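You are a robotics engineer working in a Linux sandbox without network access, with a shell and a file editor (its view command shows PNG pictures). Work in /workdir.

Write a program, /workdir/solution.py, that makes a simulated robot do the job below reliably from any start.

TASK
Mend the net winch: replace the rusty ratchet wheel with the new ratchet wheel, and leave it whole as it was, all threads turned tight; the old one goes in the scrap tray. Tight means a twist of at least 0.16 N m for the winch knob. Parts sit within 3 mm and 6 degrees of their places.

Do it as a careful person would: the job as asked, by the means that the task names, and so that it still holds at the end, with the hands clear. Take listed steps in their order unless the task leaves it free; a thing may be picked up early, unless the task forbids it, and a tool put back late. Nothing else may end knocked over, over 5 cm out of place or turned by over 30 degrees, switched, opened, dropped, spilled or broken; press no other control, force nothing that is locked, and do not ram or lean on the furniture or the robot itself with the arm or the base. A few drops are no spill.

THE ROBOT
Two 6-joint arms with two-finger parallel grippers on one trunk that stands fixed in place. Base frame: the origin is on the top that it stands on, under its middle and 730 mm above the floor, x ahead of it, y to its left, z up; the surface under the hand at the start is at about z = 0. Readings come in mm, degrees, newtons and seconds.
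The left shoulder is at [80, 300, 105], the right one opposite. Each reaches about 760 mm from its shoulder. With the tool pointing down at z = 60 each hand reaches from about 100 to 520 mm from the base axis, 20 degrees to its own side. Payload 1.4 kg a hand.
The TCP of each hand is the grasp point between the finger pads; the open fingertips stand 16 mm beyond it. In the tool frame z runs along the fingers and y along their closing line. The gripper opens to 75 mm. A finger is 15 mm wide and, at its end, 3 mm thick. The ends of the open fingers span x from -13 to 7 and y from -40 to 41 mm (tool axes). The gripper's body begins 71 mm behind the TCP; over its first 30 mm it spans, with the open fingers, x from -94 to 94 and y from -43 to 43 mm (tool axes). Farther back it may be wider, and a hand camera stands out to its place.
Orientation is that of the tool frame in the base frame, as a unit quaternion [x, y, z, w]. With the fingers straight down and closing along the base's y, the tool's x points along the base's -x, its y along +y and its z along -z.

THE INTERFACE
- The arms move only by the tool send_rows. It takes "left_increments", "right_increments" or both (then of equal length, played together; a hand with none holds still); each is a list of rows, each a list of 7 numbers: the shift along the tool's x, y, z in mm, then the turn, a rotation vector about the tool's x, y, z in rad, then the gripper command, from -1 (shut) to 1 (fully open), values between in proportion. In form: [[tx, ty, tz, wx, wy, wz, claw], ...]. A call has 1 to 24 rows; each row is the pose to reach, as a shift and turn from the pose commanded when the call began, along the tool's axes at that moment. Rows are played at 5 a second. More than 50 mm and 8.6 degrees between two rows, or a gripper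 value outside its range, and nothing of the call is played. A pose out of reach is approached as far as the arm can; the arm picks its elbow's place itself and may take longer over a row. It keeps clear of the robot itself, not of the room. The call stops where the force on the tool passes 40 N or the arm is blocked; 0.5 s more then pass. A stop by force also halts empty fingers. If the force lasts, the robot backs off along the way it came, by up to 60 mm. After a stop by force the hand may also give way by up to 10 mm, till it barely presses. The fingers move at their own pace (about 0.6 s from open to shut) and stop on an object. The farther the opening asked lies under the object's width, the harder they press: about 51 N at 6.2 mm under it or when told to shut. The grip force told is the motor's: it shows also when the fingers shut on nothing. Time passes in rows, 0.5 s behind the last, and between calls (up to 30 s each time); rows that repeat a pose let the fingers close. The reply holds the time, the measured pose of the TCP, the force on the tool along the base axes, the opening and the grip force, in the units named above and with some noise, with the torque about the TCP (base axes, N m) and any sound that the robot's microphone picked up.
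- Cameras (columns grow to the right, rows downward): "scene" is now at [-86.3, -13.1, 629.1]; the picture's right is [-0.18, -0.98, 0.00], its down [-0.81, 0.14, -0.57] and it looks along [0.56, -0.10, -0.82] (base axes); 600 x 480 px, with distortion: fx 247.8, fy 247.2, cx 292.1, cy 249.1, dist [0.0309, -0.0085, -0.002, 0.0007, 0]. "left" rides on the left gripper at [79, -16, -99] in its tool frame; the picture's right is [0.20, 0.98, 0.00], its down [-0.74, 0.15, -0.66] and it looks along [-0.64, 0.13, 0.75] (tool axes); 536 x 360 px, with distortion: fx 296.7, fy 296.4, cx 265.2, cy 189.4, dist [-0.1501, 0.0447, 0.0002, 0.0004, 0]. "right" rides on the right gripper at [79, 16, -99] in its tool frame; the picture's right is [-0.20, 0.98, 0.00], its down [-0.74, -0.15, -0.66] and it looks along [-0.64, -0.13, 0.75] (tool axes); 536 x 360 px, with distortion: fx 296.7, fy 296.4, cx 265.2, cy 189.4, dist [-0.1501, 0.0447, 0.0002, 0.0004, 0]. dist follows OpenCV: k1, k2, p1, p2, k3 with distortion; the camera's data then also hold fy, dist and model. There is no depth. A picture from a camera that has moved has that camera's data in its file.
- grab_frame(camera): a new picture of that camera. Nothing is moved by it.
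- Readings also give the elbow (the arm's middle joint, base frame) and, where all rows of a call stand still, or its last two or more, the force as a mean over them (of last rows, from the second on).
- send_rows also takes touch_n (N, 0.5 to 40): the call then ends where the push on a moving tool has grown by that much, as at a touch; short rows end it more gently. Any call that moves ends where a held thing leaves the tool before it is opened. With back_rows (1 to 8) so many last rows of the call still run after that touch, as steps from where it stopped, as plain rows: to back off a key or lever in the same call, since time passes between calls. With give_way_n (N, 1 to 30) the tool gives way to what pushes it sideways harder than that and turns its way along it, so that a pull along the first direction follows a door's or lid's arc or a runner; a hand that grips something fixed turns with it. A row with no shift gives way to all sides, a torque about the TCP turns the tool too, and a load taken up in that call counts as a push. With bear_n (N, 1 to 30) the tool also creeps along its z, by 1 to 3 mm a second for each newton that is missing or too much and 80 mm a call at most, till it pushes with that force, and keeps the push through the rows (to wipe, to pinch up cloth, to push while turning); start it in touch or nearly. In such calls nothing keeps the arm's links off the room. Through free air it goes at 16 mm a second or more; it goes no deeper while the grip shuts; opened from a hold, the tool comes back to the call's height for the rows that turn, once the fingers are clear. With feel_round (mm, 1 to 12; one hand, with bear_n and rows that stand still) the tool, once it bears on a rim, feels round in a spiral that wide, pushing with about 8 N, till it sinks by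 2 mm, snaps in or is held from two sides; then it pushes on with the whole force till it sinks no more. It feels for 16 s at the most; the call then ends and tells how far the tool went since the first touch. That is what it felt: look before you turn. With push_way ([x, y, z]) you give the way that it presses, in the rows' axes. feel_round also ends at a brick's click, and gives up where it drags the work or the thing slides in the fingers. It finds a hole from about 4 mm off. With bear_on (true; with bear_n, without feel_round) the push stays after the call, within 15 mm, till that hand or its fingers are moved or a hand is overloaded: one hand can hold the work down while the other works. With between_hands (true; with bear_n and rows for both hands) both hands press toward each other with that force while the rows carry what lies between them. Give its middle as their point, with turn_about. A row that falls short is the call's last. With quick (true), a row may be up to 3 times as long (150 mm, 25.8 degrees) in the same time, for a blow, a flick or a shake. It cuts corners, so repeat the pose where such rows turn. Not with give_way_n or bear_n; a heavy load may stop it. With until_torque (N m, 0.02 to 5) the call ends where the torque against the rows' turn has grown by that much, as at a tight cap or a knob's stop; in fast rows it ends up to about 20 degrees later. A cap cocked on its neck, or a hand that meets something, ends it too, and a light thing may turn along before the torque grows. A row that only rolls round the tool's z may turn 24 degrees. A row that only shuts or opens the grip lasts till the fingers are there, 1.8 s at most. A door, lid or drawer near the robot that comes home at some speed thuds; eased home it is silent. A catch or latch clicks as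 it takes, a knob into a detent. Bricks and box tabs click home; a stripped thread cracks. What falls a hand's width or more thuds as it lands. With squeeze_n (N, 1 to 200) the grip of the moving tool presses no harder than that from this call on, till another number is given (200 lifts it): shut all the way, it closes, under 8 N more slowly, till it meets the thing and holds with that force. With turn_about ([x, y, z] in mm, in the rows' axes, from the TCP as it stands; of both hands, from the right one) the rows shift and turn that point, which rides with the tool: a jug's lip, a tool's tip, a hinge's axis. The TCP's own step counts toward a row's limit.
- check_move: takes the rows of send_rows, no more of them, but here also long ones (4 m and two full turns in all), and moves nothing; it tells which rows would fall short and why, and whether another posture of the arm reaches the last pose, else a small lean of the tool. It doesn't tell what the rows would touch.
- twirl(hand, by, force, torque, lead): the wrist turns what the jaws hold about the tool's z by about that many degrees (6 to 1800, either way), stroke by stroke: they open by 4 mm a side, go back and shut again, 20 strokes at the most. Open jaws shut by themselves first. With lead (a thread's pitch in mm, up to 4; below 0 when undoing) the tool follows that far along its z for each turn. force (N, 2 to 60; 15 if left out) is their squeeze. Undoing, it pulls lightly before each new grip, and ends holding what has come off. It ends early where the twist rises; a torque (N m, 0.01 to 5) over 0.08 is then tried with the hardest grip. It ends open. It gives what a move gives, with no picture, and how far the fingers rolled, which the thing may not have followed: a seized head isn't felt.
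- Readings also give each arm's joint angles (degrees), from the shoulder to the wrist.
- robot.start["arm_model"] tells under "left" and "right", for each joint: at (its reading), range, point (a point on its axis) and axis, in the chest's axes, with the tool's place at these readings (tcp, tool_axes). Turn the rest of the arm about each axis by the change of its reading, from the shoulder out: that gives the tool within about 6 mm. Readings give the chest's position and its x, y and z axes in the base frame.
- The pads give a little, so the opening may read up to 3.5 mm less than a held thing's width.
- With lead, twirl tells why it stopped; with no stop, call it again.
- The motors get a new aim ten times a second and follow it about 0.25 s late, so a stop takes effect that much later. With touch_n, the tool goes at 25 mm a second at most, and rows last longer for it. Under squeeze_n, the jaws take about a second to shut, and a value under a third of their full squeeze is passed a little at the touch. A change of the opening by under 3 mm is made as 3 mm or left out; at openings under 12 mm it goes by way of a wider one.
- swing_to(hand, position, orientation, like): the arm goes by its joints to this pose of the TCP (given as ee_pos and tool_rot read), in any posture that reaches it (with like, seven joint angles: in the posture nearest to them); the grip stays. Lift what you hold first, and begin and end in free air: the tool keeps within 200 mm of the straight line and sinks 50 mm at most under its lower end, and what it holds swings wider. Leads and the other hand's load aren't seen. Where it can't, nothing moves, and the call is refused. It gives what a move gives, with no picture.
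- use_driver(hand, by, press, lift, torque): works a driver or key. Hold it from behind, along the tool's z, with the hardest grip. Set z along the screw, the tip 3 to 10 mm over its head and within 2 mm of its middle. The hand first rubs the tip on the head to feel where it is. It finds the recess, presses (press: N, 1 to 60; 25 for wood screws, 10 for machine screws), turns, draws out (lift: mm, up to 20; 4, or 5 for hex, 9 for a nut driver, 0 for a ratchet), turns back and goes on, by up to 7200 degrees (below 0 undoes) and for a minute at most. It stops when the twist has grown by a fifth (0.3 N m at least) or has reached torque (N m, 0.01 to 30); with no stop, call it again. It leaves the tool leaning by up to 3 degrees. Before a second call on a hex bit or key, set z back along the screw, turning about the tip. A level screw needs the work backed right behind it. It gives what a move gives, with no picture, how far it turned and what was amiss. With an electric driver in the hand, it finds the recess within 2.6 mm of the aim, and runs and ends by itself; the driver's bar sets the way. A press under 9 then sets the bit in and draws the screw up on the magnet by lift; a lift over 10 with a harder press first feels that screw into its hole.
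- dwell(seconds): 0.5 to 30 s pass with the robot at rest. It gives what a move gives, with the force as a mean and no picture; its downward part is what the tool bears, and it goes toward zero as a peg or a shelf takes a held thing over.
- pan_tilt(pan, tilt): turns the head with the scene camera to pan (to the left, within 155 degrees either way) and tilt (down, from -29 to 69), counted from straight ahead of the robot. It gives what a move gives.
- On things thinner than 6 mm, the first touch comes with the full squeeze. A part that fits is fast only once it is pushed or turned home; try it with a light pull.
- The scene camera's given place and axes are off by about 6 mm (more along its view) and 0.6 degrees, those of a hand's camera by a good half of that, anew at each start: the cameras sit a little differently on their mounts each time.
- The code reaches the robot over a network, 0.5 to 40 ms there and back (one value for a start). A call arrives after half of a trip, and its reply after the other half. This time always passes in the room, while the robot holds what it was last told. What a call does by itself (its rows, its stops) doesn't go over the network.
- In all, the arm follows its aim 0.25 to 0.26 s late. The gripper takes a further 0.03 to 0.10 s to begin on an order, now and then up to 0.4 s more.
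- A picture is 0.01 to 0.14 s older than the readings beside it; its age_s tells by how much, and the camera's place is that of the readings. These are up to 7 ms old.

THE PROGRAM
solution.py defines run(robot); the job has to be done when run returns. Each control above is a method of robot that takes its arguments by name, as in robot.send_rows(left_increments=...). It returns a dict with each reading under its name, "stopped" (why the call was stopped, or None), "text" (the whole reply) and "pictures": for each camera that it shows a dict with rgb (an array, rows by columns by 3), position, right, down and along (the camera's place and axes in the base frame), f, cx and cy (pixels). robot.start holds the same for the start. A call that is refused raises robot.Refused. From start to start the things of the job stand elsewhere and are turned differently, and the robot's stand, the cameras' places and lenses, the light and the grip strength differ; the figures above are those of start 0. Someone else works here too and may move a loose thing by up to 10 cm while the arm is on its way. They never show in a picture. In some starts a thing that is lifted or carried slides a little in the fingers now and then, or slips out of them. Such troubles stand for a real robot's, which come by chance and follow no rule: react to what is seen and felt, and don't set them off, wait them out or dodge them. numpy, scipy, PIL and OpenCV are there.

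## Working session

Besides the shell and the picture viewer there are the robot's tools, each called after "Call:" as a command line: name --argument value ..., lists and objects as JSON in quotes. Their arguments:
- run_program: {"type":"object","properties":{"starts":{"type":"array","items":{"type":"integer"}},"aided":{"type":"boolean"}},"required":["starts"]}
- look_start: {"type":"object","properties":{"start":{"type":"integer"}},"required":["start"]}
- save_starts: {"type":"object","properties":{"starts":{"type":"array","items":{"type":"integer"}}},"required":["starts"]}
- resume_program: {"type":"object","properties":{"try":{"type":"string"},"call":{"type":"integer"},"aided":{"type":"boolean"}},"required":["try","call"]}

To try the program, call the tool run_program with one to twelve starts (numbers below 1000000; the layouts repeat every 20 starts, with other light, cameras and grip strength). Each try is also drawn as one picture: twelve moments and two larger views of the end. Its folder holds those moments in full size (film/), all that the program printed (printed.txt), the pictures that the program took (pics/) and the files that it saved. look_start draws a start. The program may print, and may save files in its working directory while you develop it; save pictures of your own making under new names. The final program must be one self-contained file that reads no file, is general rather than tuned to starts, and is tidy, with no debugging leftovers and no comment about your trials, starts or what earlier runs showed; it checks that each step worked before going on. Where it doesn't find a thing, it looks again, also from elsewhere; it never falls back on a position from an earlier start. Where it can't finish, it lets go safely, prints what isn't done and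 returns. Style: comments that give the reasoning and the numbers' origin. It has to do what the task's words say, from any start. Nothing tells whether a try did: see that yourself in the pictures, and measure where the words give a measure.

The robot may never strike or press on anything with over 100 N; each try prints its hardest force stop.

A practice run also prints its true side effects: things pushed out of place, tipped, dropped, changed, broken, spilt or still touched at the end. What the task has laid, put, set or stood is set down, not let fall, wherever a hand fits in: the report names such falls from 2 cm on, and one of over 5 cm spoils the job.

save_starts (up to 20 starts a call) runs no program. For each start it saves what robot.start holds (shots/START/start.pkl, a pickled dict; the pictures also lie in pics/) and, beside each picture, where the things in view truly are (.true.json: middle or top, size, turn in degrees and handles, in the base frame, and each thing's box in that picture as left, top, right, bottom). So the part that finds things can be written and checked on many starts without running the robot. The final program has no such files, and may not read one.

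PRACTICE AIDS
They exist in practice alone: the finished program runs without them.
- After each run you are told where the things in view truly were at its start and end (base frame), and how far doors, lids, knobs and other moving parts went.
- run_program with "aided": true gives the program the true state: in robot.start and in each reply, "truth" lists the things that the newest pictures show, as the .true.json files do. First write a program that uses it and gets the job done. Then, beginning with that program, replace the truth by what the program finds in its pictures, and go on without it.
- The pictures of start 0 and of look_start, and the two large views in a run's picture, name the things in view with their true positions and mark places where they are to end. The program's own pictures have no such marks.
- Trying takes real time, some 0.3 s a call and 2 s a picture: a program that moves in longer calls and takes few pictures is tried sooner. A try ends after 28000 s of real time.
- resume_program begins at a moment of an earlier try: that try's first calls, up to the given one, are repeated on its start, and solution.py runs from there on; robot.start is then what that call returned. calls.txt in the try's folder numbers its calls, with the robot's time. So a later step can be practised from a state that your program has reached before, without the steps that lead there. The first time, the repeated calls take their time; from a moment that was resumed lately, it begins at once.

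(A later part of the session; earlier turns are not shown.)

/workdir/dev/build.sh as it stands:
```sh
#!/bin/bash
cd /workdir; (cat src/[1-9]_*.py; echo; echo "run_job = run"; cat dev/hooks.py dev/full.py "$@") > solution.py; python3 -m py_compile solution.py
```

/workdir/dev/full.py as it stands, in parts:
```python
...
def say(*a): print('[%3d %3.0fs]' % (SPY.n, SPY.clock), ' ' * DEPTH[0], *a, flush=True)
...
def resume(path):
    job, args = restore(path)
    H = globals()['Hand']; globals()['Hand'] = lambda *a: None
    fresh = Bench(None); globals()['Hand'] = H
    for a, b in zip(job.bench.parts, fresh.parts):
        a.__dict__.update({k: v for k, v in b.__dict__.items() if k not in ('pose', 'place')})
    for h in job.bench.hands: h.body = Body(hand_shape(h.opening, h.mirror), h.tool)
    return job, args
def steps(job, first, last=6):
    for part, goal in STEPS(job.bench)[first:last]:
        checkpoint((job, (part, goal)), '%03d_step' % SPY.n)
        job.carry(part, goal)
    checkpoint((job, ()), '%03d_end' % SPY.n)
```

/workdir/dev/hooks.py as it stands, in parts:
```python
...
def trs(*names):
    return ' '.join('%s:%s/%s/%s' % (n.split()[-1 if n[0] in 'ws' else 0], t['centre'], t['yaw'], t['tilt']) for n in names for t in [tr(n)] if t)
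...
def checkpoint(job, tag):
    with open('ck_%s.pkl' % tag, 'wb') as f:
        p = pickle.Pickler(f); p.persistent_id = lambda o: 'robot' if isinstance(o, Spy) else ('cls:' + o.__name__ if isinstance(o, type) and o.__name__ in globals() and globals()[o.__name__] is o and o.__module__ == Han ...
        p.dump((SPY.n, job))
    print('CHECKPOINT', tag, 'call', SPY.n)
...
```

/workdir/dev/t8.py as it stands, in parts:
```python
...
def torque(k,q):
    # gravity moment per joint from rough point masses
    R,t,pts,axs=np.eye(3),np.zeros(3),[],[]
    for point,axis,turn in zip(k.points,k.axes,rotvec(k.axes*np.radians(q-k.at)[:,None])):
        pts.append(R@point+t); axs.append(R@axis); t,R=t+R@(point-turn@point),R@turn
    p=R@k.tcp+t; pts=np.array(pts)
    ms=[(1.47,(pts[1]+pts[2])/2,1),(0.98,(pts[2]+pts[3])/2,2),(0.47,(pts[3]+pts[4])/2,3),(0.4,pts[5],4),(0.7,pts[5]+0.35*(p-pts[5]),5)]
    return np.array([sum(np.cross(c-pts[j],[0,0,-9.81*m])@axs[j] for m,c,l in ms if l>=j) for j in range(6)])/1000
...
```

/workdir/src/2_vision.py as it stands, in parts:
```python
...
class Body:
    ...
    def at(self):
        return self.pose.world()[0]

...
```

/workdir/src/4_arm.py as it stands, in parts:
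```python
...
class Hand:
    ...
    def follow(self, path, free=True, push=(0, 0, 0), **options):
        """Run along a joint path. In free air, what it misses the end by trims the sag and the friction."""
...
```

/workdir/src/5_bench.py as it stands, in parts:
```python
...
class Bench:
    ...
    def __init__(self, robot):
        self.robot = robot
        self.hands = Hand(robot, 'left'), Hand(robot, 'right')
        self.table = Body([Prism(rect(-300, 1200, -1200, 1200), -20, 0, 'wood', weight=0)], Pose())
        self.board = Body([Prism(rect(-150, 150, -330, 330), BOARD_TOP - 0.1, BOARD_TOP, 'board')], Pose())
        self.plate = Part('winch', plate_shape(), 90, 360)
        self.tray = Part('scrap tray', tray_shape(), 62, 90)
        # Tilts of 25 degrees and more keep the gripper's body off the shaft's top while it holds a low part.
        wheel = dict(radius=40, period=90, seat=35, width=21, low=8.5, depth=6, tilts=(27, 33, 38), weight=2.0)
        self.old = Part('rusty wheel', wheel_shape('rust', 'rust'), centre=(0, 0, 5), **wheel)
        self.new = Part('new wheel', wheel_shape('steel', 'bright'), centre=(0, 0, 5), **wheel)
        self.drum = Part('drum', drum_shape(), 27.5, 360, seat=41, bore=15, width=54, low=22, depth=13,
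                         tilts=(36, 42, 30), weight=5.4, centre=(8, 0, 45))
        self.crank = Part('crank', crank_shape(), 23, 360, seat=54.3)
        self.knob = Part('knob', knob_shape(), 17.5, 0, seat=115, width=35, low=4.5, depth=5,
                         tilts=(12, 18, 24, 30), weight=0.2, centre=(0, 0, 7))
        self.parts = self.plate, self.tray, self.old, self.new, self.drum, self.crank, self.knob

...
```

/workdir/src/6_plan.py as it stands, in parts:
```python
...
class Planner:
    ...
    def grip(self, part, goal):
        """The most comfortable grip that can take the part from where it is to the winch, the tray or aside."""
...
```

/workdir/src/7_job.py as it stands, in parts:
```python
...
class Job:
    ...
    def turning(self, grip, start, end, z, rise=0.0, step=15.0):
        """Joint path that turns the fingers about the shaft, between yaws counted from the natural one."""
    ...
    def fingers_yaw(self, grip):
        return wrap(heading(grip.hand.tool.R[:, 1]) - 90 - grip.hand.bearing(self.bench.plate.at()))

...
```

Call:
resume_program --try "011_start0" --call 87 --aided true

```text
start 0: the program ran to its end; ended at 235 s after 74 calls; force stops 0; side effects: none; picture: runs/013_start0/film.png
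truly, at the start (base frame, mm): winch plate middle [287.0, -66.0, 71.0], turned -100.0 degrees; new ratchet wheel middle [230.0, -341.0, 21.0], turned -134.0 degrees; strap drum middle [290.0, -46.0, 77.0], turned -100.0 degrees; winch crank middle [284.0, -81.0, 117.0], turned -100.0 degrees; winch knob middle [290.0, -46.0, 122.0], turned -100.0 degrees; rusty ratchet wheel middle [290.0, -46.0, 45.0], turned -100.0 degrees; winch scrap top [283.0, 124.0, 15.0], turned -89.0 degrees; blue lead middle [383.0, 370.0, 3.0]; yellow lead middle [383.0, 430.0, 3.0]; blue plug middle [213.0, 354.0, 7.0], turned 90.0 degrees; winch repair board middle [337.0, -120.0, 5.0], turned -89.0 degrees; blue plug middle [213.0, 386.0, 7.0], turned 90.0 degrees; red lead middle [383.0, 490.0, 3.0]; scrap tray middle [283.0, 124.0, 25.0], turned -89.0 degrees; winch leaflet middle [623.0, -134.0, 133.0], turned -89.0 degrees; red plug middle [213.0, 506.0, 7.0], turned 90.0 degrees
truly, at the end (base frame, mm): winch plate middle [287.0, -66.0, 71.0], turned -100.0 degrees; new ratchet wheel middle [291.0, -46.0, 45.0], turned -10.0 degrees; strap drum middle [291.0, -46.0, 77.0], turned -101.0 degrees; winch crank middle [285.0, -81.0, 117.0], turned -100.0 degrees; winch knob middle [397.0, -221.0, 18.0], turned -68.0 degrees; rusty ratchet wheel middle [287.0, 122.0, 25.0], turned -38.0 degrees; winch scrap top [283.0, 124.0, 15.0], turned -89.0 degrees; winch repair board middle [337.0, -120.0, 5.0], turned -89.0 degrees; scrap tray middle [283.0, 124.0, 25.0], turned -89.0 degrees; winch leaflet middle [623.0, -134.0, 133.0], turned -89.0 degrees; blue plug middle [213.0, 354.0, 7.0], turned 90.0 degrees; blue lead middle [383.0, 370.0, 3.0]; blue plug middle [213.0, 386.0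, 7.0], turned 90.0 degrees; yellow plug middle [213.0, 414.0, 7.0], turned 90.0 degrees
m:0.68 crank:0.42 winch:0.66 new w:0.44 cpu 0.2
[150 222s]             drum (295.4 -36.2 120.1)/-99.6/0.6 T-est (-2.0 -10.7 -0.7)/-2/1
[150 222s]             winch (292.9 -35.8 -0.0)/-99.2/0.0 T-est (-2.7 -10.4 0.0)/-1/0
[151 224s]     . nudge l tip (296.4 -44.9 145.5) aim-q (-0.2 -2.7 -0.7 -1.7 -1.6 0.6) F (4 -5 -3) T (0.03 -0.14 0.02) o 55.0 drum (294.2 -35.9 119.4)/-99.5/0.4 T-est (-2.0 -11.0 -0.0)/-3/1
[152 224s]     . nudge l tip (294.8 -44.9 145.2) aim-q (-0.2 -2.8 -0.6 -2.0 -1.4 0.7) F (4 -5 -3) T (0.07 -0.09 0.01) o 55.0 drum (292.2 -35.9 119.2)/-98.8/0.5 T-est (-2.5 -11.0 0.2)/-2/1
[153 226s]     . nudge l tip (295.0 -45.0 145.2) aim-q (-0.3 -2.8 -0.6 -2.0 -1.4 -0.7) F (4 -4 -3) T (-0.02 -0.07 0.02) o 55.0 drum (292.6 -35.9 119.2)/-99.3/0.3 T-est (-1.7 -10.9 0.2)/-3/1
[154 227s]     . move l tip (295.9 -45.0 136.0) aim-q (-0.2 -2.8 -0.2 -4.1 -1.2 -0.6) F (4 -4 -1) T (0.14 0.00 0.08) o 55.0 drum (293.7 -36.0 110.0)/-99.5/0.1 T-est (-2.6 -10.9 0.4)/-2/1
CHECKPOINT 154_slide_home call 154
[154 227s]    slide_home Grip(left drum off 24 tilt 36) -99.6 -99.6
[155 229s]     . move l tip (294.5 -44.7 91.4) aim-q (-0.4 -0.2 -1.0 -3.5 -1.2 -0.5) F (-1 -2 -2) T (0.16 0.02 0.07) o 54.9 drum (292.5 -35.9 65.3)/-99.8/0.7 T-est (-1.1 -10.4 1.1)/-2/0
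[156 229s]     LOOK l d(1.2 -0.3 0.9) r(-0.1 -0.3 -0.2) winch:0.65 new w:0.46 drum:0.69 crank:0.41 cpu 0.1
[156 229s]             winch (292.8 -35.7 -0.0)/-99.0/0.0 T-est (-2.7 -10.5 0.0)/-1/0
[156 229s]             drum (294.0 -36.3 66.4)/-99.9/1.5 T-est (-2.2 -10.3 0.0)/-2/0
[157 230s]     . move l tip (293.7 -45.6 91.0) aim-q (0.0 -0.1 -2.5 -1.6 -0.1 0.5) F (-4 4 -7) T (-0.01 -0.04 -0.06) o 54.9 drum (291.4 -36.9 65.1)/-98.4/0.8 T-est (-0.2 -9.6 -0.7)/-3/0
[157 230s]     lower left (292.8 -35.7 41.0) -98.3
[158 232s]      . move l tip (295.2 -45.1 66.7) aim-q (-0.1 0.0 -0.5 -4.1 -0.0 -0.5) F (-1 0 -1) T (0.08 0.01 0.04) o 54.9 drum (292.9 -36.4 40.8)/-98.4/0.8 T-est (-1.7 -10.1 -0.4)/-3/0
[158 232s]     let_go left
[159 233s]      . relax l tip (294.5 -44.6 66.4) aim-q (-0.1 -0.3 -0.2 0.1 0.0 -0.0) F (-0 1 -1) T (-0.07 0.00 -0.01) o 74.9 
[160 235s]      . move l tip (285.4 -9.7 115.7) aim-q (-0.4 -0.9 -1.0 1.0 -0.9 -0.6) F (-0 0 -3) T (-0.03 -0.05 0.06) o 74.9 
[161 235s]     LOOK l d(-0.1 -0.8 0.5) r(-0.3 0.0 0.0) winch:0.60 new w:0.46 drum:0.69 crank:0.44 cpu 0.1
[161 235s]             winch (292.8 -35.4 -0.0)/-99.1/0.0 T-est (-2.7 -10.8 0.0)/-1/0
CHECKPOINT 161_end call 161
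real time 169 s, cpu 5 s, calls 161
```

```bash
cd /workdir; cut -c1-230 runs/013_start0/printed.txt | sed -n 14,175p
```

```text
[ 94 165s]    . move l tip (264.7 147.0 83.9) aim-q (-0.1 -0.5 -1.0 1.1 0.1 -0.5) F (1 -0 -2) T (-0.05 -0.03 0.04) o 75.0 
[ 95 165s]   LOOK l d(1.0 0.3 0.6) r(-0.1 -0.2 0.2) winch:0.54 rusty:0.42 cpu 0.4
[ 95 165s]           winch (292.2 -35.7 -0.0)/-99.1/0.0 T-est (-2.0 -10.6 0.0)/-1/0
[ 95 165s]           rusty (284.9 133.1 15.1)/-59.2/0.0 T-est (2.1 -11.1 -0.5)/21/0
CHECKPOINT 095_step call 95
[ 95 165s]  carry new wheel winch
[ 95 165s]   take new wheel winch
[ 95 165s]    approach new wheel winch
[ 96 165s]     retire left
[ 96 165s]      travel left (277.4 401.5 160.0) .
[ 98 168s]       . travel l tip (275.7 403.1 157.8) aim-q (-0.1 0.6 -1.2 0.9 0.1 0.4) F (-4 -2 -4) T (0.00 -0.09 -0.04) o 75.0 
[ 98 168s]     get_bearings right
[ 98 168s]     travel right (219.2 -314.1 80.4) .
[100 170s]      . travel r tip (218.7 -313.4 81.0) aim-q (0.7 -0.2 0.6 -0.9 1.0 1.6) F (2 -1 3) T (0.02 0.06 0.05) o 74.6 
[101 170s]     LOOK r d(-0.0 1.0 -0.7) r(0.2 0.0 -0.1) new w:0.42 cpu 0.6
[101 170s]             new w (239.3 -331.1 11.0)/45.8/0.0 T-est (-9.3 -9.9 -0.4)/0/0
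[102 172s]    . move r tip (229.8 -322.2 52.9) aim-q (-0.4 0.6 0.5 -0.9 -0.6 -0.4) F (1 2 2) T (-0.02 0.06 -0.03) o 74.6 
[103 172s]    LOOK r d(0.5 0.6 -0.0) r(0.2 -0.2 -0.0) new w:0.43 cpu 0.7
[103 172s]            new w (240.3 -331.3 11.0)/45.7/0.0 T-est (-10.3 -9.7 -0.4)/0/0
[104 174s]    . move r tip (239.7 -332.9 22.8) aim-q (-0.4 0.7 0.7 -1.8 -0.4 -0.3) F (-0 2 4) T (0.01 -0.02 -0.06) o 74.6 
[105 175s]    . nudge r tip (241.5 -332.8 22.0) aim-q (-0.5 0.6 0.8 -1.9 -0.4 -0.7) F (-3 2 6) T (0.14 -0.14 -0.04) o 74.4 
[106 176s]    . set_opening r tip (246.1 -333.7 22.3) aim-q (-0.3 0.3 0.7 -0.6 -0.4 -0.4) F (-0 2 3) T (0.02 -0.04 -0.02) o 21.8 
[107 177s]   . move r tip (245.7 -333.7 45.1) aim-q (-0.3 -0.7 -1.8 0.5 -0.1 0.7) F (-0 0 -6) T (-0.07 -0.03 0.02) o 21.8 new w (241.5 -329.6 33.9)/45.6/0.1 T-est (-9.5 -10.4 -0.3)/-1/1
CHECKPOINT 107_put_on call 107
[107 177s]   put_on Grip(right new wheel off 270 tilt 27)
[107 177s]    thread_on Grip(right new wheel off 270 tilt 27) 170.9
[107 177s]     travel right (293.1 -29.9 158.2) .
[109 182s]      . travel r tip (292.7 -28.8 151.2) aim-q (0.2 -1.8 -0.2 -1.6 -1.0 -0.7) F (3 4 -1) T (-0.09 0.05 -0.07) o 21.8 new w (291.7 -34.7 140.1)/170.8/1.1 T-est (-1.8 -11.5 -0.5)/-1/3
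[109 182s]     watch left
[109 182s]      travel left (206.8 87.7 150.0) .
[111 185s]       . travel l tip (205.4 85.3 152.7) aim-q (0.2 -0.6 0.8 -0.8 0.1 -0.7) F (2 -3 3) T (0.06 0.03 0.06) o 75.0 
[113 185s]     LOOK r d(0.4 -2.5 -0.4) r(-0.6 -0.1 -0.1) l d(0.1 0.9 -0.4) r(0.2 -0.1 0.0) winch:0.58 new w:0.46 cpu 0.1
[113 185s]             winch (292.2 -35.6 -0.0)/-99.4/0.0 T-est (-1.9 -10.7 0.0)/-1/0
[113 185s]             new w (292.4 -35.9 140.4)/170.3/2.3 T-est (-1.4 -10.5 -0.8)/-0/2
[114 186s]     . move r tip (294.7 -30.8 142.9) aim-q (-0.4 -1.6 -0.1 -1.4 -1.2 -0.8) F (4 4 -1) T (-0.10 0.07 -0.06) o 21.8 new w (294.0 -35.1 132.3)/170.5/0.2 T-est (-4.0 -9.9 -0.7)/-1/0
[116 186s]     LOOK r d(-1.5 0.1 0.0) r(-0.1 0.0 0.3) l d(0.5 -0.2 0.0) r(-0.0 -0.1 -0.0) winch:0.60 new w:0.47 cpu 0.1
[116 186s]             winch (292.7 -35.8 -0.0)/-99.5/0.0 T-est (-2.4 -10.4 0.0)/-0/0
[116 186s]             new w (292.5 -35.0 132.3)/170.8/0.4 T-est (-2.5 -10.1 -0.7)/-1/0
[117 187s]     . nudge r tip (294.2 -30.9 142.9) aim-q (-0.4 -1.7 -0.1 -1.4 0.2 0.5) F (3 4 -0) T (-0.02 0.10 0.07) o 21.8 new w (293.5 -35.3 132.3)/170.2/0.5 T-est (-2.4 -9.8 -0.7)/-0/1
[118 188s]     . nudge r tip (293.8 -31.7 142.8) aim-q (-0.4 -1.6 -0.1 0.4 0.0 0.3) F (3 3 -1) T (0.06 -0.03 0.03) o 21.8 new w (293.1 -36.0 132.1)/169.9/0.6 T-est (-3.0 -10.1 -1.5)/-1/0
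[119 189s]     . nudge r tip (293.4 -32.2 142.4) aim-q (-0.4 -1.6 -0.2 0.4 -0.0 0.7) F (4 4 0) T (-0.01 -0.02 0.05) o 21.8 new w (292.6 -36.6 131.8)/169.8/0.7 T-est (-2.6 -9.6 -1.2)/-1/1
[120 190s]     . nudge r tip (292.9 -32.0 142.5) aim-q (-0.3 -1.7 -0.1 0.1 -0.9 -0.6) F (2 3 -1) T (-0.05 -0.07 -0.03) o 21.8 new w (292.2 -36.4 131.8)/170.9/0.6 T-est (-3.2 -9.7 -1.2)/-1/0
[121 192s]     . move r tip (293.7 -30.7 134.6) aim-q (-0.6 -1.7 0.4 -1.9 -1.2 -0.6) F (2 4 0) T (-0.09 0.07 -0.06) o 21.8 new w (293.1 -35.0 123.9)/171.1/0.2 T-est (-3.1 -11.0 -1.3)/-1/0
CHECKPOINT 121_slide_home call 121
[121 192s]    slide_home Grip(right new wheel off 270 tilt 27) 170.9 170.9
[122 194s]     . move r tip (293.8 -30.5 68.9) aim-q (-0.4 0.5 -0.1 -1.4 -0.9 0.4) F (-0 0 1) T (-0.14 0.05 0.01) o 21.8 new w (293.2 -34.7 58.2)/170.7/0.7 T-est (-3.1 -12.2 -0.6)/-1/1
[123 194s]     LOOK r d(-1.3 -1.6 0.9) r(-0.0 0.1 -0.0) winch:0.63 new w:0.48 cpu 0.1
[123 194s]             winch (292.8 -35.5 -0.0)/-99.6/0.0 T-est (-2.5 -10.7 0.0)/-0/0
[123 194s]             new w (291.9 -36.4 59.2)/170.7/0.8 T-est (-1.9 -10.5 -1.6)/-1/1
[124 195s]     . move r tip (292.6 -30.2 65.7) aim-q (0.2 0.2 -1.7 -1.6 0.3 -0.6) F (-3 -2 -4) T (-0.05 0.17 -0.04) o 21.8 new w (292.0 -34.6 55.1)/171.1/0.2 T-est (-1.0 -11.3 -2.5)/-1/0
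[124 195s]     lower right (292.8 -35.5 35.0) 170.9
[125 197s]      . move r tip (294.2 -31.3 48.1) aim-q (-0.3 0.9 1.3 -3.6 0.4 -0.3) F (-0 -2 8) T (0.24 -0.30 0.00) o 21.8 new w (293.6 -35.7 37.5)/171.1/0.4 T-est (-2.6 -11.3 -1.9)/-0/0
[125 197s]     let_go right
[126 198s]      . relax r tip (292.8 -31.2 48.3) aim-q (-0.2 -0.2 -0.5 -0.1 -0.2 -0.1) F (0 -0 -1) T (0.01 0.01 -0.02) o 74.7 
[127 200s]      . move r tip (290.4 -57.8 103.7) aim-q (-0.5 -1.0 -0.8 1.0 -0.8 -0.5) F (-2 0 -3) T (0.01 -0.08 -0.07) o 74.7 
[128 200s]     LOOK r d(-0.4 0.1 -0.6) r(-0.0 -0.0 0.1) winch:0.61 new w:0.47 cpu 0.1
[128 200s]             winch (292.9 -36.0 -0.0)/-99.6/0.0 T-est (-2.6 -10.3 0.0)/-0/0
CHECKPOINT 128_step call 128
[128 200s]  carry drum winch
[128 200s]   take drum winch
[128 200s]    approach drum winch
[129 200s]     retire right
[129 200s]      travel right (277.4 -401.3 160.0) .
[131 204s]       . travel r tip (276.2 -401.2 161.9) aim-q (-0.3 -0.7 -0.9 0.7 0.7 1.0) F (1 -1 -2) T (0.01 -0.06 0.03) o 74.7 
[131 204s]     get_bearings left
[131 204s]     travel left (382.6 191.6 125.7) .
[133 206s]      . travel l tip (383.0 193.8 124.7) aim-q (0.0 0.7 0.6 -0.9 0.3 0.6) F (0 1 2) T (0.05 0.10 -0.06) o 75.0 
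[134 206s]     LOOK l d(0.8 -0.6 2.2) r(-0.3 -0.4 0.1) drum:0.79 crank:0.49 cpu 0.3
[134 206s]             drum (436.0 175.2 10.9)/-41.8/0.0 T-est (1.0 -14.2 -0.5)/-2/0
[135 208s]    . move l tip (424.0 179.7 64.6) aim-q (-0.0 0.8 0.6 -1.2 0.4 0.5) F (-2 -1 1) T (0.05 0.03 -0.01) o 75.0 
[136 208s]    LOOK l d(-0.7 -0.1 0.8) r(-0.1 0.1 0.0) drum:0.72 crank:0.46 cpu 0.5
[136 208s]            drum (435.2 174.7 10.9)/-41.8/0.0 T-est (1.8 -13.7 -0.5)/-2/0
[137 210s]    . move l tip (445.3 170.6 37.6) aim-q (0.1 0.7 -0.8 -1.0 0.4 0.3) F (-3 2 -1) T (0.05 0.07 -0.06) o 75.0 
[138 211s]    . nudge l tip (443.6 171.7 36.9) aim-q (0.2 0.8 -0.9 0.8 0.4 -0.7) F (-3 1 -1) T (-0.08 -0.02 0.05) o 75.0 
[139 212s]    . set_opening l tip (442.9 170.4 36.8) aim-q (-0.0 0.7 -0.9 0.7 0.6 -0.6) F (-5 1 -0) T (-0.13 -0.04 0.03) o 55.0 
[140 214s]   . move l tip (444.2 169.9 60.1) aim-q (0.3 -2.7 -2.2 -2.3 0.5 0.7) F (1 1 -7) T (0.01 0.00 -0.10) o 55.0 drum (436.1 172.5 34.1)/-42.0/0.0 T-est (1.9 -10.5 -1.7)/-2/0
CHECKPOINT 140_put_on call 140
[140 214s]   put_on Grip(left drum off 24 tilt 36)
[140 214s]    thread_on Grip(left drum off 24 tilt 36) -99.6
[140 214s]     travel left (295.1 -44.2 173.0) .
[142 216s]      . travel l tip (291.5 -44.4 167.9) aim-q (-0.0 -2.9 -1.0 -4.3 -0.9 -0.6) F (4 -4 -2) T (0.14 0.04 0.03) o 55.0 drum (289.1 -35.8 142.1)/-100.0/1.0 T-est (-3.6 -8.8 -4.7)/-2/2
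[142 216s]     watch right
[142 216s]      travel right (193.7 -148.4 150.0) .
[144 220s]       . travel r tip (189.9 -146.4 150.2) aim-q (0.2 -0.6 0.4 -1.2 0.6 0.5) F (2 0 1) T (-0.04 0.06 0.03) o 74.7 
[146 220s]     LOOK l d(0.5 -0.6 -1.6) r(0.2 -0.2 0.1) r d(-0.6 1.2 1.2) r(0.4 0.0 -0.1) drum:0.67 crank:0.40 winch:0.65 new w:0.43 cpu 0.2
[146 220s]             drum (289.8 -35.9 140.2)/-99.9/0.3 T-est (-2.8 -10.9 -0.8)/-2/1
[146 220s]             winch (293.1 -35.9 -0.0)/-99.3/0.0 T-est (-2.9 -10.4 0.0)/-1/0
[147 221s]     . move l tip (298.0 -46.6 167.5) aim-q (-0.2 -0.9 -2.4 -3.3 -1.3 -0.4) F (-2 0 -7) T (0.14 0.03 0.09) o 55.0 drum (296.1 -37.9 141.3)/-99.7/0.9 T-est (-2.6 -10.4 0.1)/-2/1
[148 222s]     . move l tip (297.0 -45.5 145.9) aim-q (-0.3 -2.8 -0.7 -3.5 -1.5 0.7) F (5 -6 -2) T (0.18 -0.02 -0.02) o 55.0 drum (294.9 -36.6 119.8)/-99.5/0.5 T-est (-2.6 -10.4 -0.4)/-3/1
[150 222s]     LOOK l d(0.4 0.2 0.3) r(0.1 -0.1 -0.1) r d(1.0 1.3 0.8) r(0.3 -0.3 0.0) drum:0.68 crank:0.42 winch:0.66 new w:0.44 cpu 0.2
[150 222s]             drum (295.4 -36.2 120.1)/-99.6/0.6 T-est (-2.0 -10.7 -0.7)/-2/1
[150 222s]             winch (292.9 -35.8 -0.0)/-99.2/0.0 T-est (-2.7 -10.4 0.0)/-1/0
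[151 224s]     . nudge l tip (296.4 -44.9 145.5) aim-q (-0.2 -2.7 -0.7 -1.7 -1.6 0.6) F (4 -5 -3) T (0.03 -0.14 0.02) o 55.0 drum (294.2 -35.9 119.4)/-99.5/0.4 T-est (-2.0 -11.0 -0.0)/-3/1
[152 224s]     . nudge l tip (294.8 -44.9 145.2) aim-q (-0.2 -2.8 -0.6 -2.0 -1.4 0.7) F (4 -5 -3) T (0.07 -0.09 0.01) o 55.0 drum (292.2 -35.9 119.2)/-98.8/0.5 T-est (-2.5 -11.0 0.2)/-2/1
[153 226s]     . nudge l tip (295.0 -45.0 145.2) aim-q (-0.3 -2.8 -0.6 -2.0 -1.4 -0.7) F (4 -4 -3) T (-0.02 -0.07 0.02) o 55.0 drum (292.6 -35.9 119.2)/-99.3/0.3 T-est (-1.7 -10.9 0.2)/-3/1
[154 227s]     . move l tip (295.9 -45.0 136.0) aim-q (-0.2 -2.8 -0.2 -4.1 -1.2 -0.6) F (4 -4 -1) T (0.14 0.00 0.08) o 55.0 drum (293.7 -36.0 110.0)/-99.5/0.1 T-est (-2.6 -10.9 0.4)/-2/1
CHECKPOINT 154_slide_home call 154
[154 227s]    slide_home Grip(left drum off 24 tilt 36) -99.6 -99.6
[155 229s]     . move l tip (294.5 -44.7 91.4) aim-q (-0.4 -0.2 -1.0 -3.5 -1.2 -0.5) F (-1 -2 -2) T (0.16 0.02 0.07) o 54.9 drum (292.5 -35.9 65.3)/-99.8/0.7 T-est (-1.1 -10.4 1.1)/-2/0
[156 229s]     LOOK l d(1.2 -0.3 0.9) r(-0.1 -0.3 -0.2) winch:0.65 new w:0.46 drum:0.69 crank:0.41 cpu 0.1
[156 229s]             winch (292.8 -35.7 -0.0)/-99.0/0.0 T-est (-2.7 -10.5 0.0)/-1/0
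[156 229s]             drum (294.0 -36.3 66.4)/-99.9/1.5 T-est (-2.2 -10.3 0.0)/-2/0
[157 230s]     . move l tip (293.7 -45.6 91.0) aim-q (0.0 -0.1 -2.5 -1.6 -0.1 0.5) F (-4 4 -7) T (-0.01 -0.04 -0.06) o 54.9 drum (291.4 -36.9 65.1)/-98.4/0.8 T-est (-0.2 -9.6 -0.7)/-3/0
[157 230s]     lower left (292.8 -35.7 41.0) -98.3
[158 232s]      . move l tip (295.2 -45.1 66.7) aim-q (-0.1 0.0 -0.5 -4.1 -0.0 -0.5) F (-1 0 -1) T (0.08 0.01 0.04) o 54.9 drum (292.9 -36.4 40.8)/-98.4/0.8 T-est (-1.7 -10.1 -0.4)/-3/0
[158 232s]     let_go left
[159 233s]      . relax l tip (294.5 -44.6 66.4) aim-q (-0.1 -0.3 -0.2 0.1 0.0 -0.0) F (-0 1 -1) T (-0.07 0.00 -0.01) o 74.9 
[160 235s]      . move l tip (285.4 -9.7 115.7) aim-q (-0.4 -0.9 -1.0 1.0 -0.9 -0.6) F (-0 0 -3) T (-0.03 -0.05 0.06) o 74.9 
[161 235s]     LOOK l d(-0.1 -0.8 0.5) r(-0.3 0.0 0.0) winch:0.60 new w:0.46 drum:0.69 crank:0.44 cpu 0.1
[161 235s]             winch (292.8 -35.4 -0.0)/-99.1/0.0 T-est (-2.7 -10.8 0.0)/-1/0
CHECKPOINT 161_end call 161
real time 169 s, cpu 5 s, calls 161
```

```bash
cd /workdir; sed -i 's/width=21, low=8.5,/width=21, low=9.5,/' src/5_bench.py
cat > dev/r.py <<'E'
def main(robot):
    job, args = resume('/workdir/runs/013_start0/ck_161_end.pkl')
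    def tighten(grip, half):
        checkpoint((job, (grip, half)), '%03d_tighten' % SPY.n)
        hand, knob, yaw = grip.hand, grip.part, half
        while yaw > -half:
            hand.follow(job.turning(grip, yaw, yaw - 5, knob.at()[2], step=5), free=False)
            yaw -= 5
            say('yaw', yaw, '%.1f' % job.fingers_yaw(grip), trs('winch knob', 'winch crank', 'strap drum', 'new ratchet wheel', 'winch plate'))
            if abs(hand.torque[2]) > 0.45: return True
        return False
    job.tighten = tighten
    steps(job, 5, 6)
E
dev/build.sh dev/r.py; tail -3 runs/013_start0/calls.txt
```

```text
159 233.3 s send_rows
160 234.8 s send_rows
161 234.8 s grab_frame
```

Call:
resume_program --try "013_start0" --call 161 --aided true

```text
start 0: the program ran to its end; ended at 235 s after 0 calls; force stops 0; side effects: none; picture: runs/014_start0/film.png
truly, at the start (base frame, mm): winch plate middle [287.0, -66.0, 71.0], turned -100.0 degrees; new ratchet wheel middle [230.0, -341.0, 21.0], turned -134.0 degrees; strap drum middle [290.0, -46.0, 77.0], turned -100.0 degrees; winch crank middle [284.0, -81.0, 117.0], turned -100.0 degrees; winch knob middle [290.0, -46.0, 122.0], turned -100.0 degrees; rusty ratchet wheel middle [290.0, -46.0, 45.0], turned -100.0 degrees; winch scrap top [283.0, 124.0, 15.0], turned -89.0 degrees; blue lead middle [383.0, 370.0, 3.0]; yellow lead middle [383.0, 430.0, 3.0]; blue plug middle [213.0, 354.0, 7.0], turned 90.0 degrees; winch repair board middle [337.0, -120.0, 5.0], turned -89.0 degrees; blue plug middle [213.0, 386.0, 7.0], turned 90.0 degrees; red lead middle [383.0, 490.0, 3.0]; scrap tray middle [283.0, 124.0, 25.0], turned -89.0 degrees; winch leaflet middle [623.0, -134.0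, 133.0], turned -89.0 degrees; red plug middle [213.0, 506.0, 7.0], turned 90.0 degrees
truly, at the end (base frame, mm): winch plate middle [287.0, -66.0, 71.0], turned -100.0 degrees; new ratchet wheel middle [291.0, -46.0, 45.0], turned -10.0 degrees; strap drum middle [291.0, -46.0, 77.0], turned -101.0 degrees; winch crank middle [285.0, -81.0, 117.0], turned -100.0 degrees; winch knob middle [397.0, -221.0, 18.0], turned -68.0 degrees; rusty ratchet wheel middle [287.0, 122.0, 25.0], turned -38.0 degrees; winch scrap top [283.0, 124.0, 15.0], turned -89.0 degrees; winch repair board middle [337.0, -120.0, 5.0], turned -89.0 degrees; scrap tray middle [283.0, 124.0, 25.0], turned -89.0 degrees; winch leaflet middle [623.0, -134.0, 133.0], turned -89.0 degrees; blue plug middle [213.0, 354.0, 7.0], turned 90.0 degrees; blue lead middle [383.0, 370.0, 3.0]; blue plug middle [213.0, 386.0, 7.0], turned 90.0 degrees; yellow plug middle [213.0, 414.0, 7.0], turned 90.0 degrees
Traceback (most recent call last):
  File "solution.py", line 1827, in run
    main(SPY)
    ~~~~^^^^^
  File "solution.py", line 1925, in main
    steps(job, 5, 6)
    ~~~~~^^^^^^^^^^^
  File "solution.py", line 1910, in steps
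    checkpoint((job, (part, goal)), '%03d_step' % SPY.n)
    ~~~~~~~~~~^^^^^^^^^^^^^^^^^^^^^^^^^^^^^^^^^^^^^^^^^^
  File "solution.py", line 1816, in checkpoint
    p.dump((SPY.n, job))
    ~~~~~~^^^^^^^^^^^^^^
AttributeError: Can't get local object 'main.<locals>.tighten'
real time 0 s, cpu 1 s, calls 161
```

```bash
cd /workdir; sed -i 's/    def tighten(grip, half):/    def tighten(job, grip, half):/; s/    job.tighten = tighten/    Job.tighten = tighten/' dev/r.py; dev/build.sh dev/r.py
```

```text
(no output)
```

Call:
resume_program --try "013_start0" --call 161 --aided true

```text
start 0: the program ran to its end; ended at 402 s after 98 calls; force stops 0; side effects: none; picture: runs/015_start0/film.png
truly, at the start (base frame, mm): winch plate middle [287.0, -66.0, 71.0], turned -100.0 degrees; new ratchet wheel middle [230.0, -341.0, 21.0], turned -134.0 degrees; strap drum middle [290.0, -46.0, 77.0], turned -100.0 degrees; winch crank middle [284.0, -81.0, 117.0], turned -100.0 degrees; winch knob middle [290.0, -46.0, 122.0], turned -100.0 degrees; rusty ratchet wheel middle [290.0, -46.0, 45.0], turned -100.0 degrees; winch scrap top [283.0, 124.0, 15.0], turned -89.0 degrees; blue lead middle [383.0, 370.0, 3.0]; yellow lead middle [383.0, 430.0, 3.0]; blue plug middle [213.0, 354.0, 7.0], turned 90.0 degrees; winch repair board middle [337.0, -120.0, 5.0], turned -89.0 degrees; blue plug middle [213.0, 386.0, 7.0], turned 90.0 degrees; red lead middle [383.0, 490.0, 3.0]; scrap tray middle [283.0, 124.0, 25.0], turned -89.0 degrees; winch leaflet middle [623.0, -134.0, 133.0], turned -89.0 degrees; red plug middle [213.0, 506.0, 7.0], turned 90.0 degrees
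truly, at the end (base frame, mm): winch plate middle [287.0, -65.0, 71.0], turned -100.0 degrees; new ratchet wheel middle [290.0, -46.0, 45.0], turned -10.0 degrees; strap drum middle [290.0, -45.0, 77.0], turned -101.0 degrees; winch crank middle [284.0, -80.0, 117.0], turned -100.0 degrees; winch knob middle [290.0, -46.0, 122.0], turned -33.0 degrees; rusty ratchet wheel middle [286.0, 123.0, 25.0], turned -38.0 degrees; winch scrap top [283.0, 124.0, 15.0], turned -89.0 degrees; blue plug middle [213.0, 386.0, 7.0], turned 90.0 degrees; yellow plug middle [213.0, 414.0, 7.0], turned 90.0 degrees; blue plug middle [213.0, 354.0, 7.0], turned 90.0 degrees; yellow plug middle [213.0, 446.0, 7.0], turned 90.0 degrees; winch repair board middle [337.0, -120.0, 5.0], turned -89.0 degrees; red plug middle [213.0, 474.0, 7.0], turned 90.0 degrees; blue lead middle [383.0, 370.0, 3.0]; yellow lead middle [383.0, 430.0, 3.0]; red plug middle [213.0, 506.0, 7.0], turned 90.0 degrees
 33.9 
[251 392s]     yaw 20 20.1 knob:[290.0, -46.0, 122.0]/-7.0/0 crank:[284.0, -80.0, 117.0]/-100.0/0 drum:[290.0, -45.0, 77.0]/-101.0/0 new:[290.0, -46.0, 45.0]/-10.0/0 plate:[287.0, -65.0, 71.0]/-100.0/0
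[252 393s]     . tighten r tip (292.2 -37.1 122.7) aim-q (-0.1 -0.9 0.5 -1.7 0.6 1.3) F (4 2 2) T (0.04 0.37 0.14) o 33.9 
[252 393s]     yaw 15 15.6 knob:[290.0, -46.0, 122.0]/-11.0/0 crank:[284.0, -80.0, 117.0]/-100.0/0 drum:[290.0, -45.0, 77.0]/-101.0/0 new:[290.0, -46.0, 45.0]/-10.0/0 plate:[287.0, -65.0, 71.0]/-100.0/0
[253 394s]     . tighten r tip (292.2 -37.2 122.7) aim-q (-0.1 -0.9 0.5 -1.8 0.8 1.5) F (2 2 2) T (0.02 0.26 0.22) o 33.9 
[253 394s]     yaw 10 10.7 knob:[290.0, -46.0, 122.0]/-16.0/0 crank:[284.0, -80.0, 117.0]/-100.0/0 drum:[290.0, -45.0, 77.0]/-101.0/0 new:[290.0, -46.0, 45.0]/-10.0/0 plate:[287.0, -65.0, 71.0]/-100.0/0
[254 395s]     . tighten r tip (290.6 -35.9 122.7) aim-q (0.0 -0.8 0.4 -1.7 0.7 1.8) F (4 2 0) T (0.27 0.50 0.24) o 33.9 
[254 395s]     yaw 5 6.4 knob:[290.0, -46.0, 122.0]/-20.0/0 crank:[284.0, -80.0, 117.0]/-100.0/0 drum:[290.0, -45.0, 77.0]/-101.0/0 new:[290.0, -46.0, 45.0]/-10.0/0 plate:[287.0, -65.0, 71.0]/-100.0/0
[255 396s]     . tighten r tip (292.0 -36.8 122.8) aim-q (-0.2 -1.0 0.6 -1.9 0.8 2.1) F (3 2 0) T (0.02 0.37 0.33) o 33.9 
[255 396s]     yaw 0 1.5 knob:[290.0, -46.0, 122.0]/-25.0/0 crank:[284.0, -80.0, 117.0]/-100.0/0 drum:[290.0, -45.0, 77.0]/-101.0/0 new:[290.0, -46.0, 45.0]/-10.0/0 plate:[287.0, -65.0, 71.0]/-100.0/0
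[256 398s]     . tighten r tip (291.9 -36.6 122.8) aim-q (-0.3 -0.9 0.5 -1.7 0.9 2.6) F (2 2 3) T (0.05 0.20 0.37) o 33.9 
[256 398s]     yaw -5 -2.9 knob:[290.0, -46.0, 122.0]/-29.0/0 crank:[284.0, -80.0, 117.0]/-100.0/0 drum:[290.0, -45.0, 77.0]/-101.0/0 new:[290.0, -46.0, 45.0]/-10.0/0 plate:[287.0, -65.0, 71.0]/-100.0/0
[257 399s]     . tighten r tip (291.8 -36.6 122.8) aim-q (-0.4 -0.8 0.4 -1.5 1.0 3.7) F (4 0 3) T (0.40 0.40 0.58) o 33.9 
[257 399s]     yaw -10 -6.8 knob:[290.0, -46.0, 122.0]/-33.0/0 crank:[284.0, -80.0, 117.0]/-100.0/0 drum:[290.0, -45.0, 77.0]/-101.0/0 new:[290.0, -46.0, 45.0]/-10.0/0 plate:[287.0, -65.0, 71.0]/-100.0/0
[257 399s]     let_go right
[258 400s]      . relax r tip (290.8 -37.0 122.7) aim-q (-0.1 0.1 -0.8 0.2 0.2 0.5) F (-0 0 -1) T (-0.03 0.02 0.03) o 75.0 
[259 402s]      . move r tip (284.4 -41.9 165.8) aim-q (0.2 0.5 -1.0 0.9 0.1 0.2) F (-3 -4 -4) T (0.03 -0.05 0.03) o 75.0 
CHECKPOINT 259_end call 259
real time 559 s, cpu 4 s, calls 259
```

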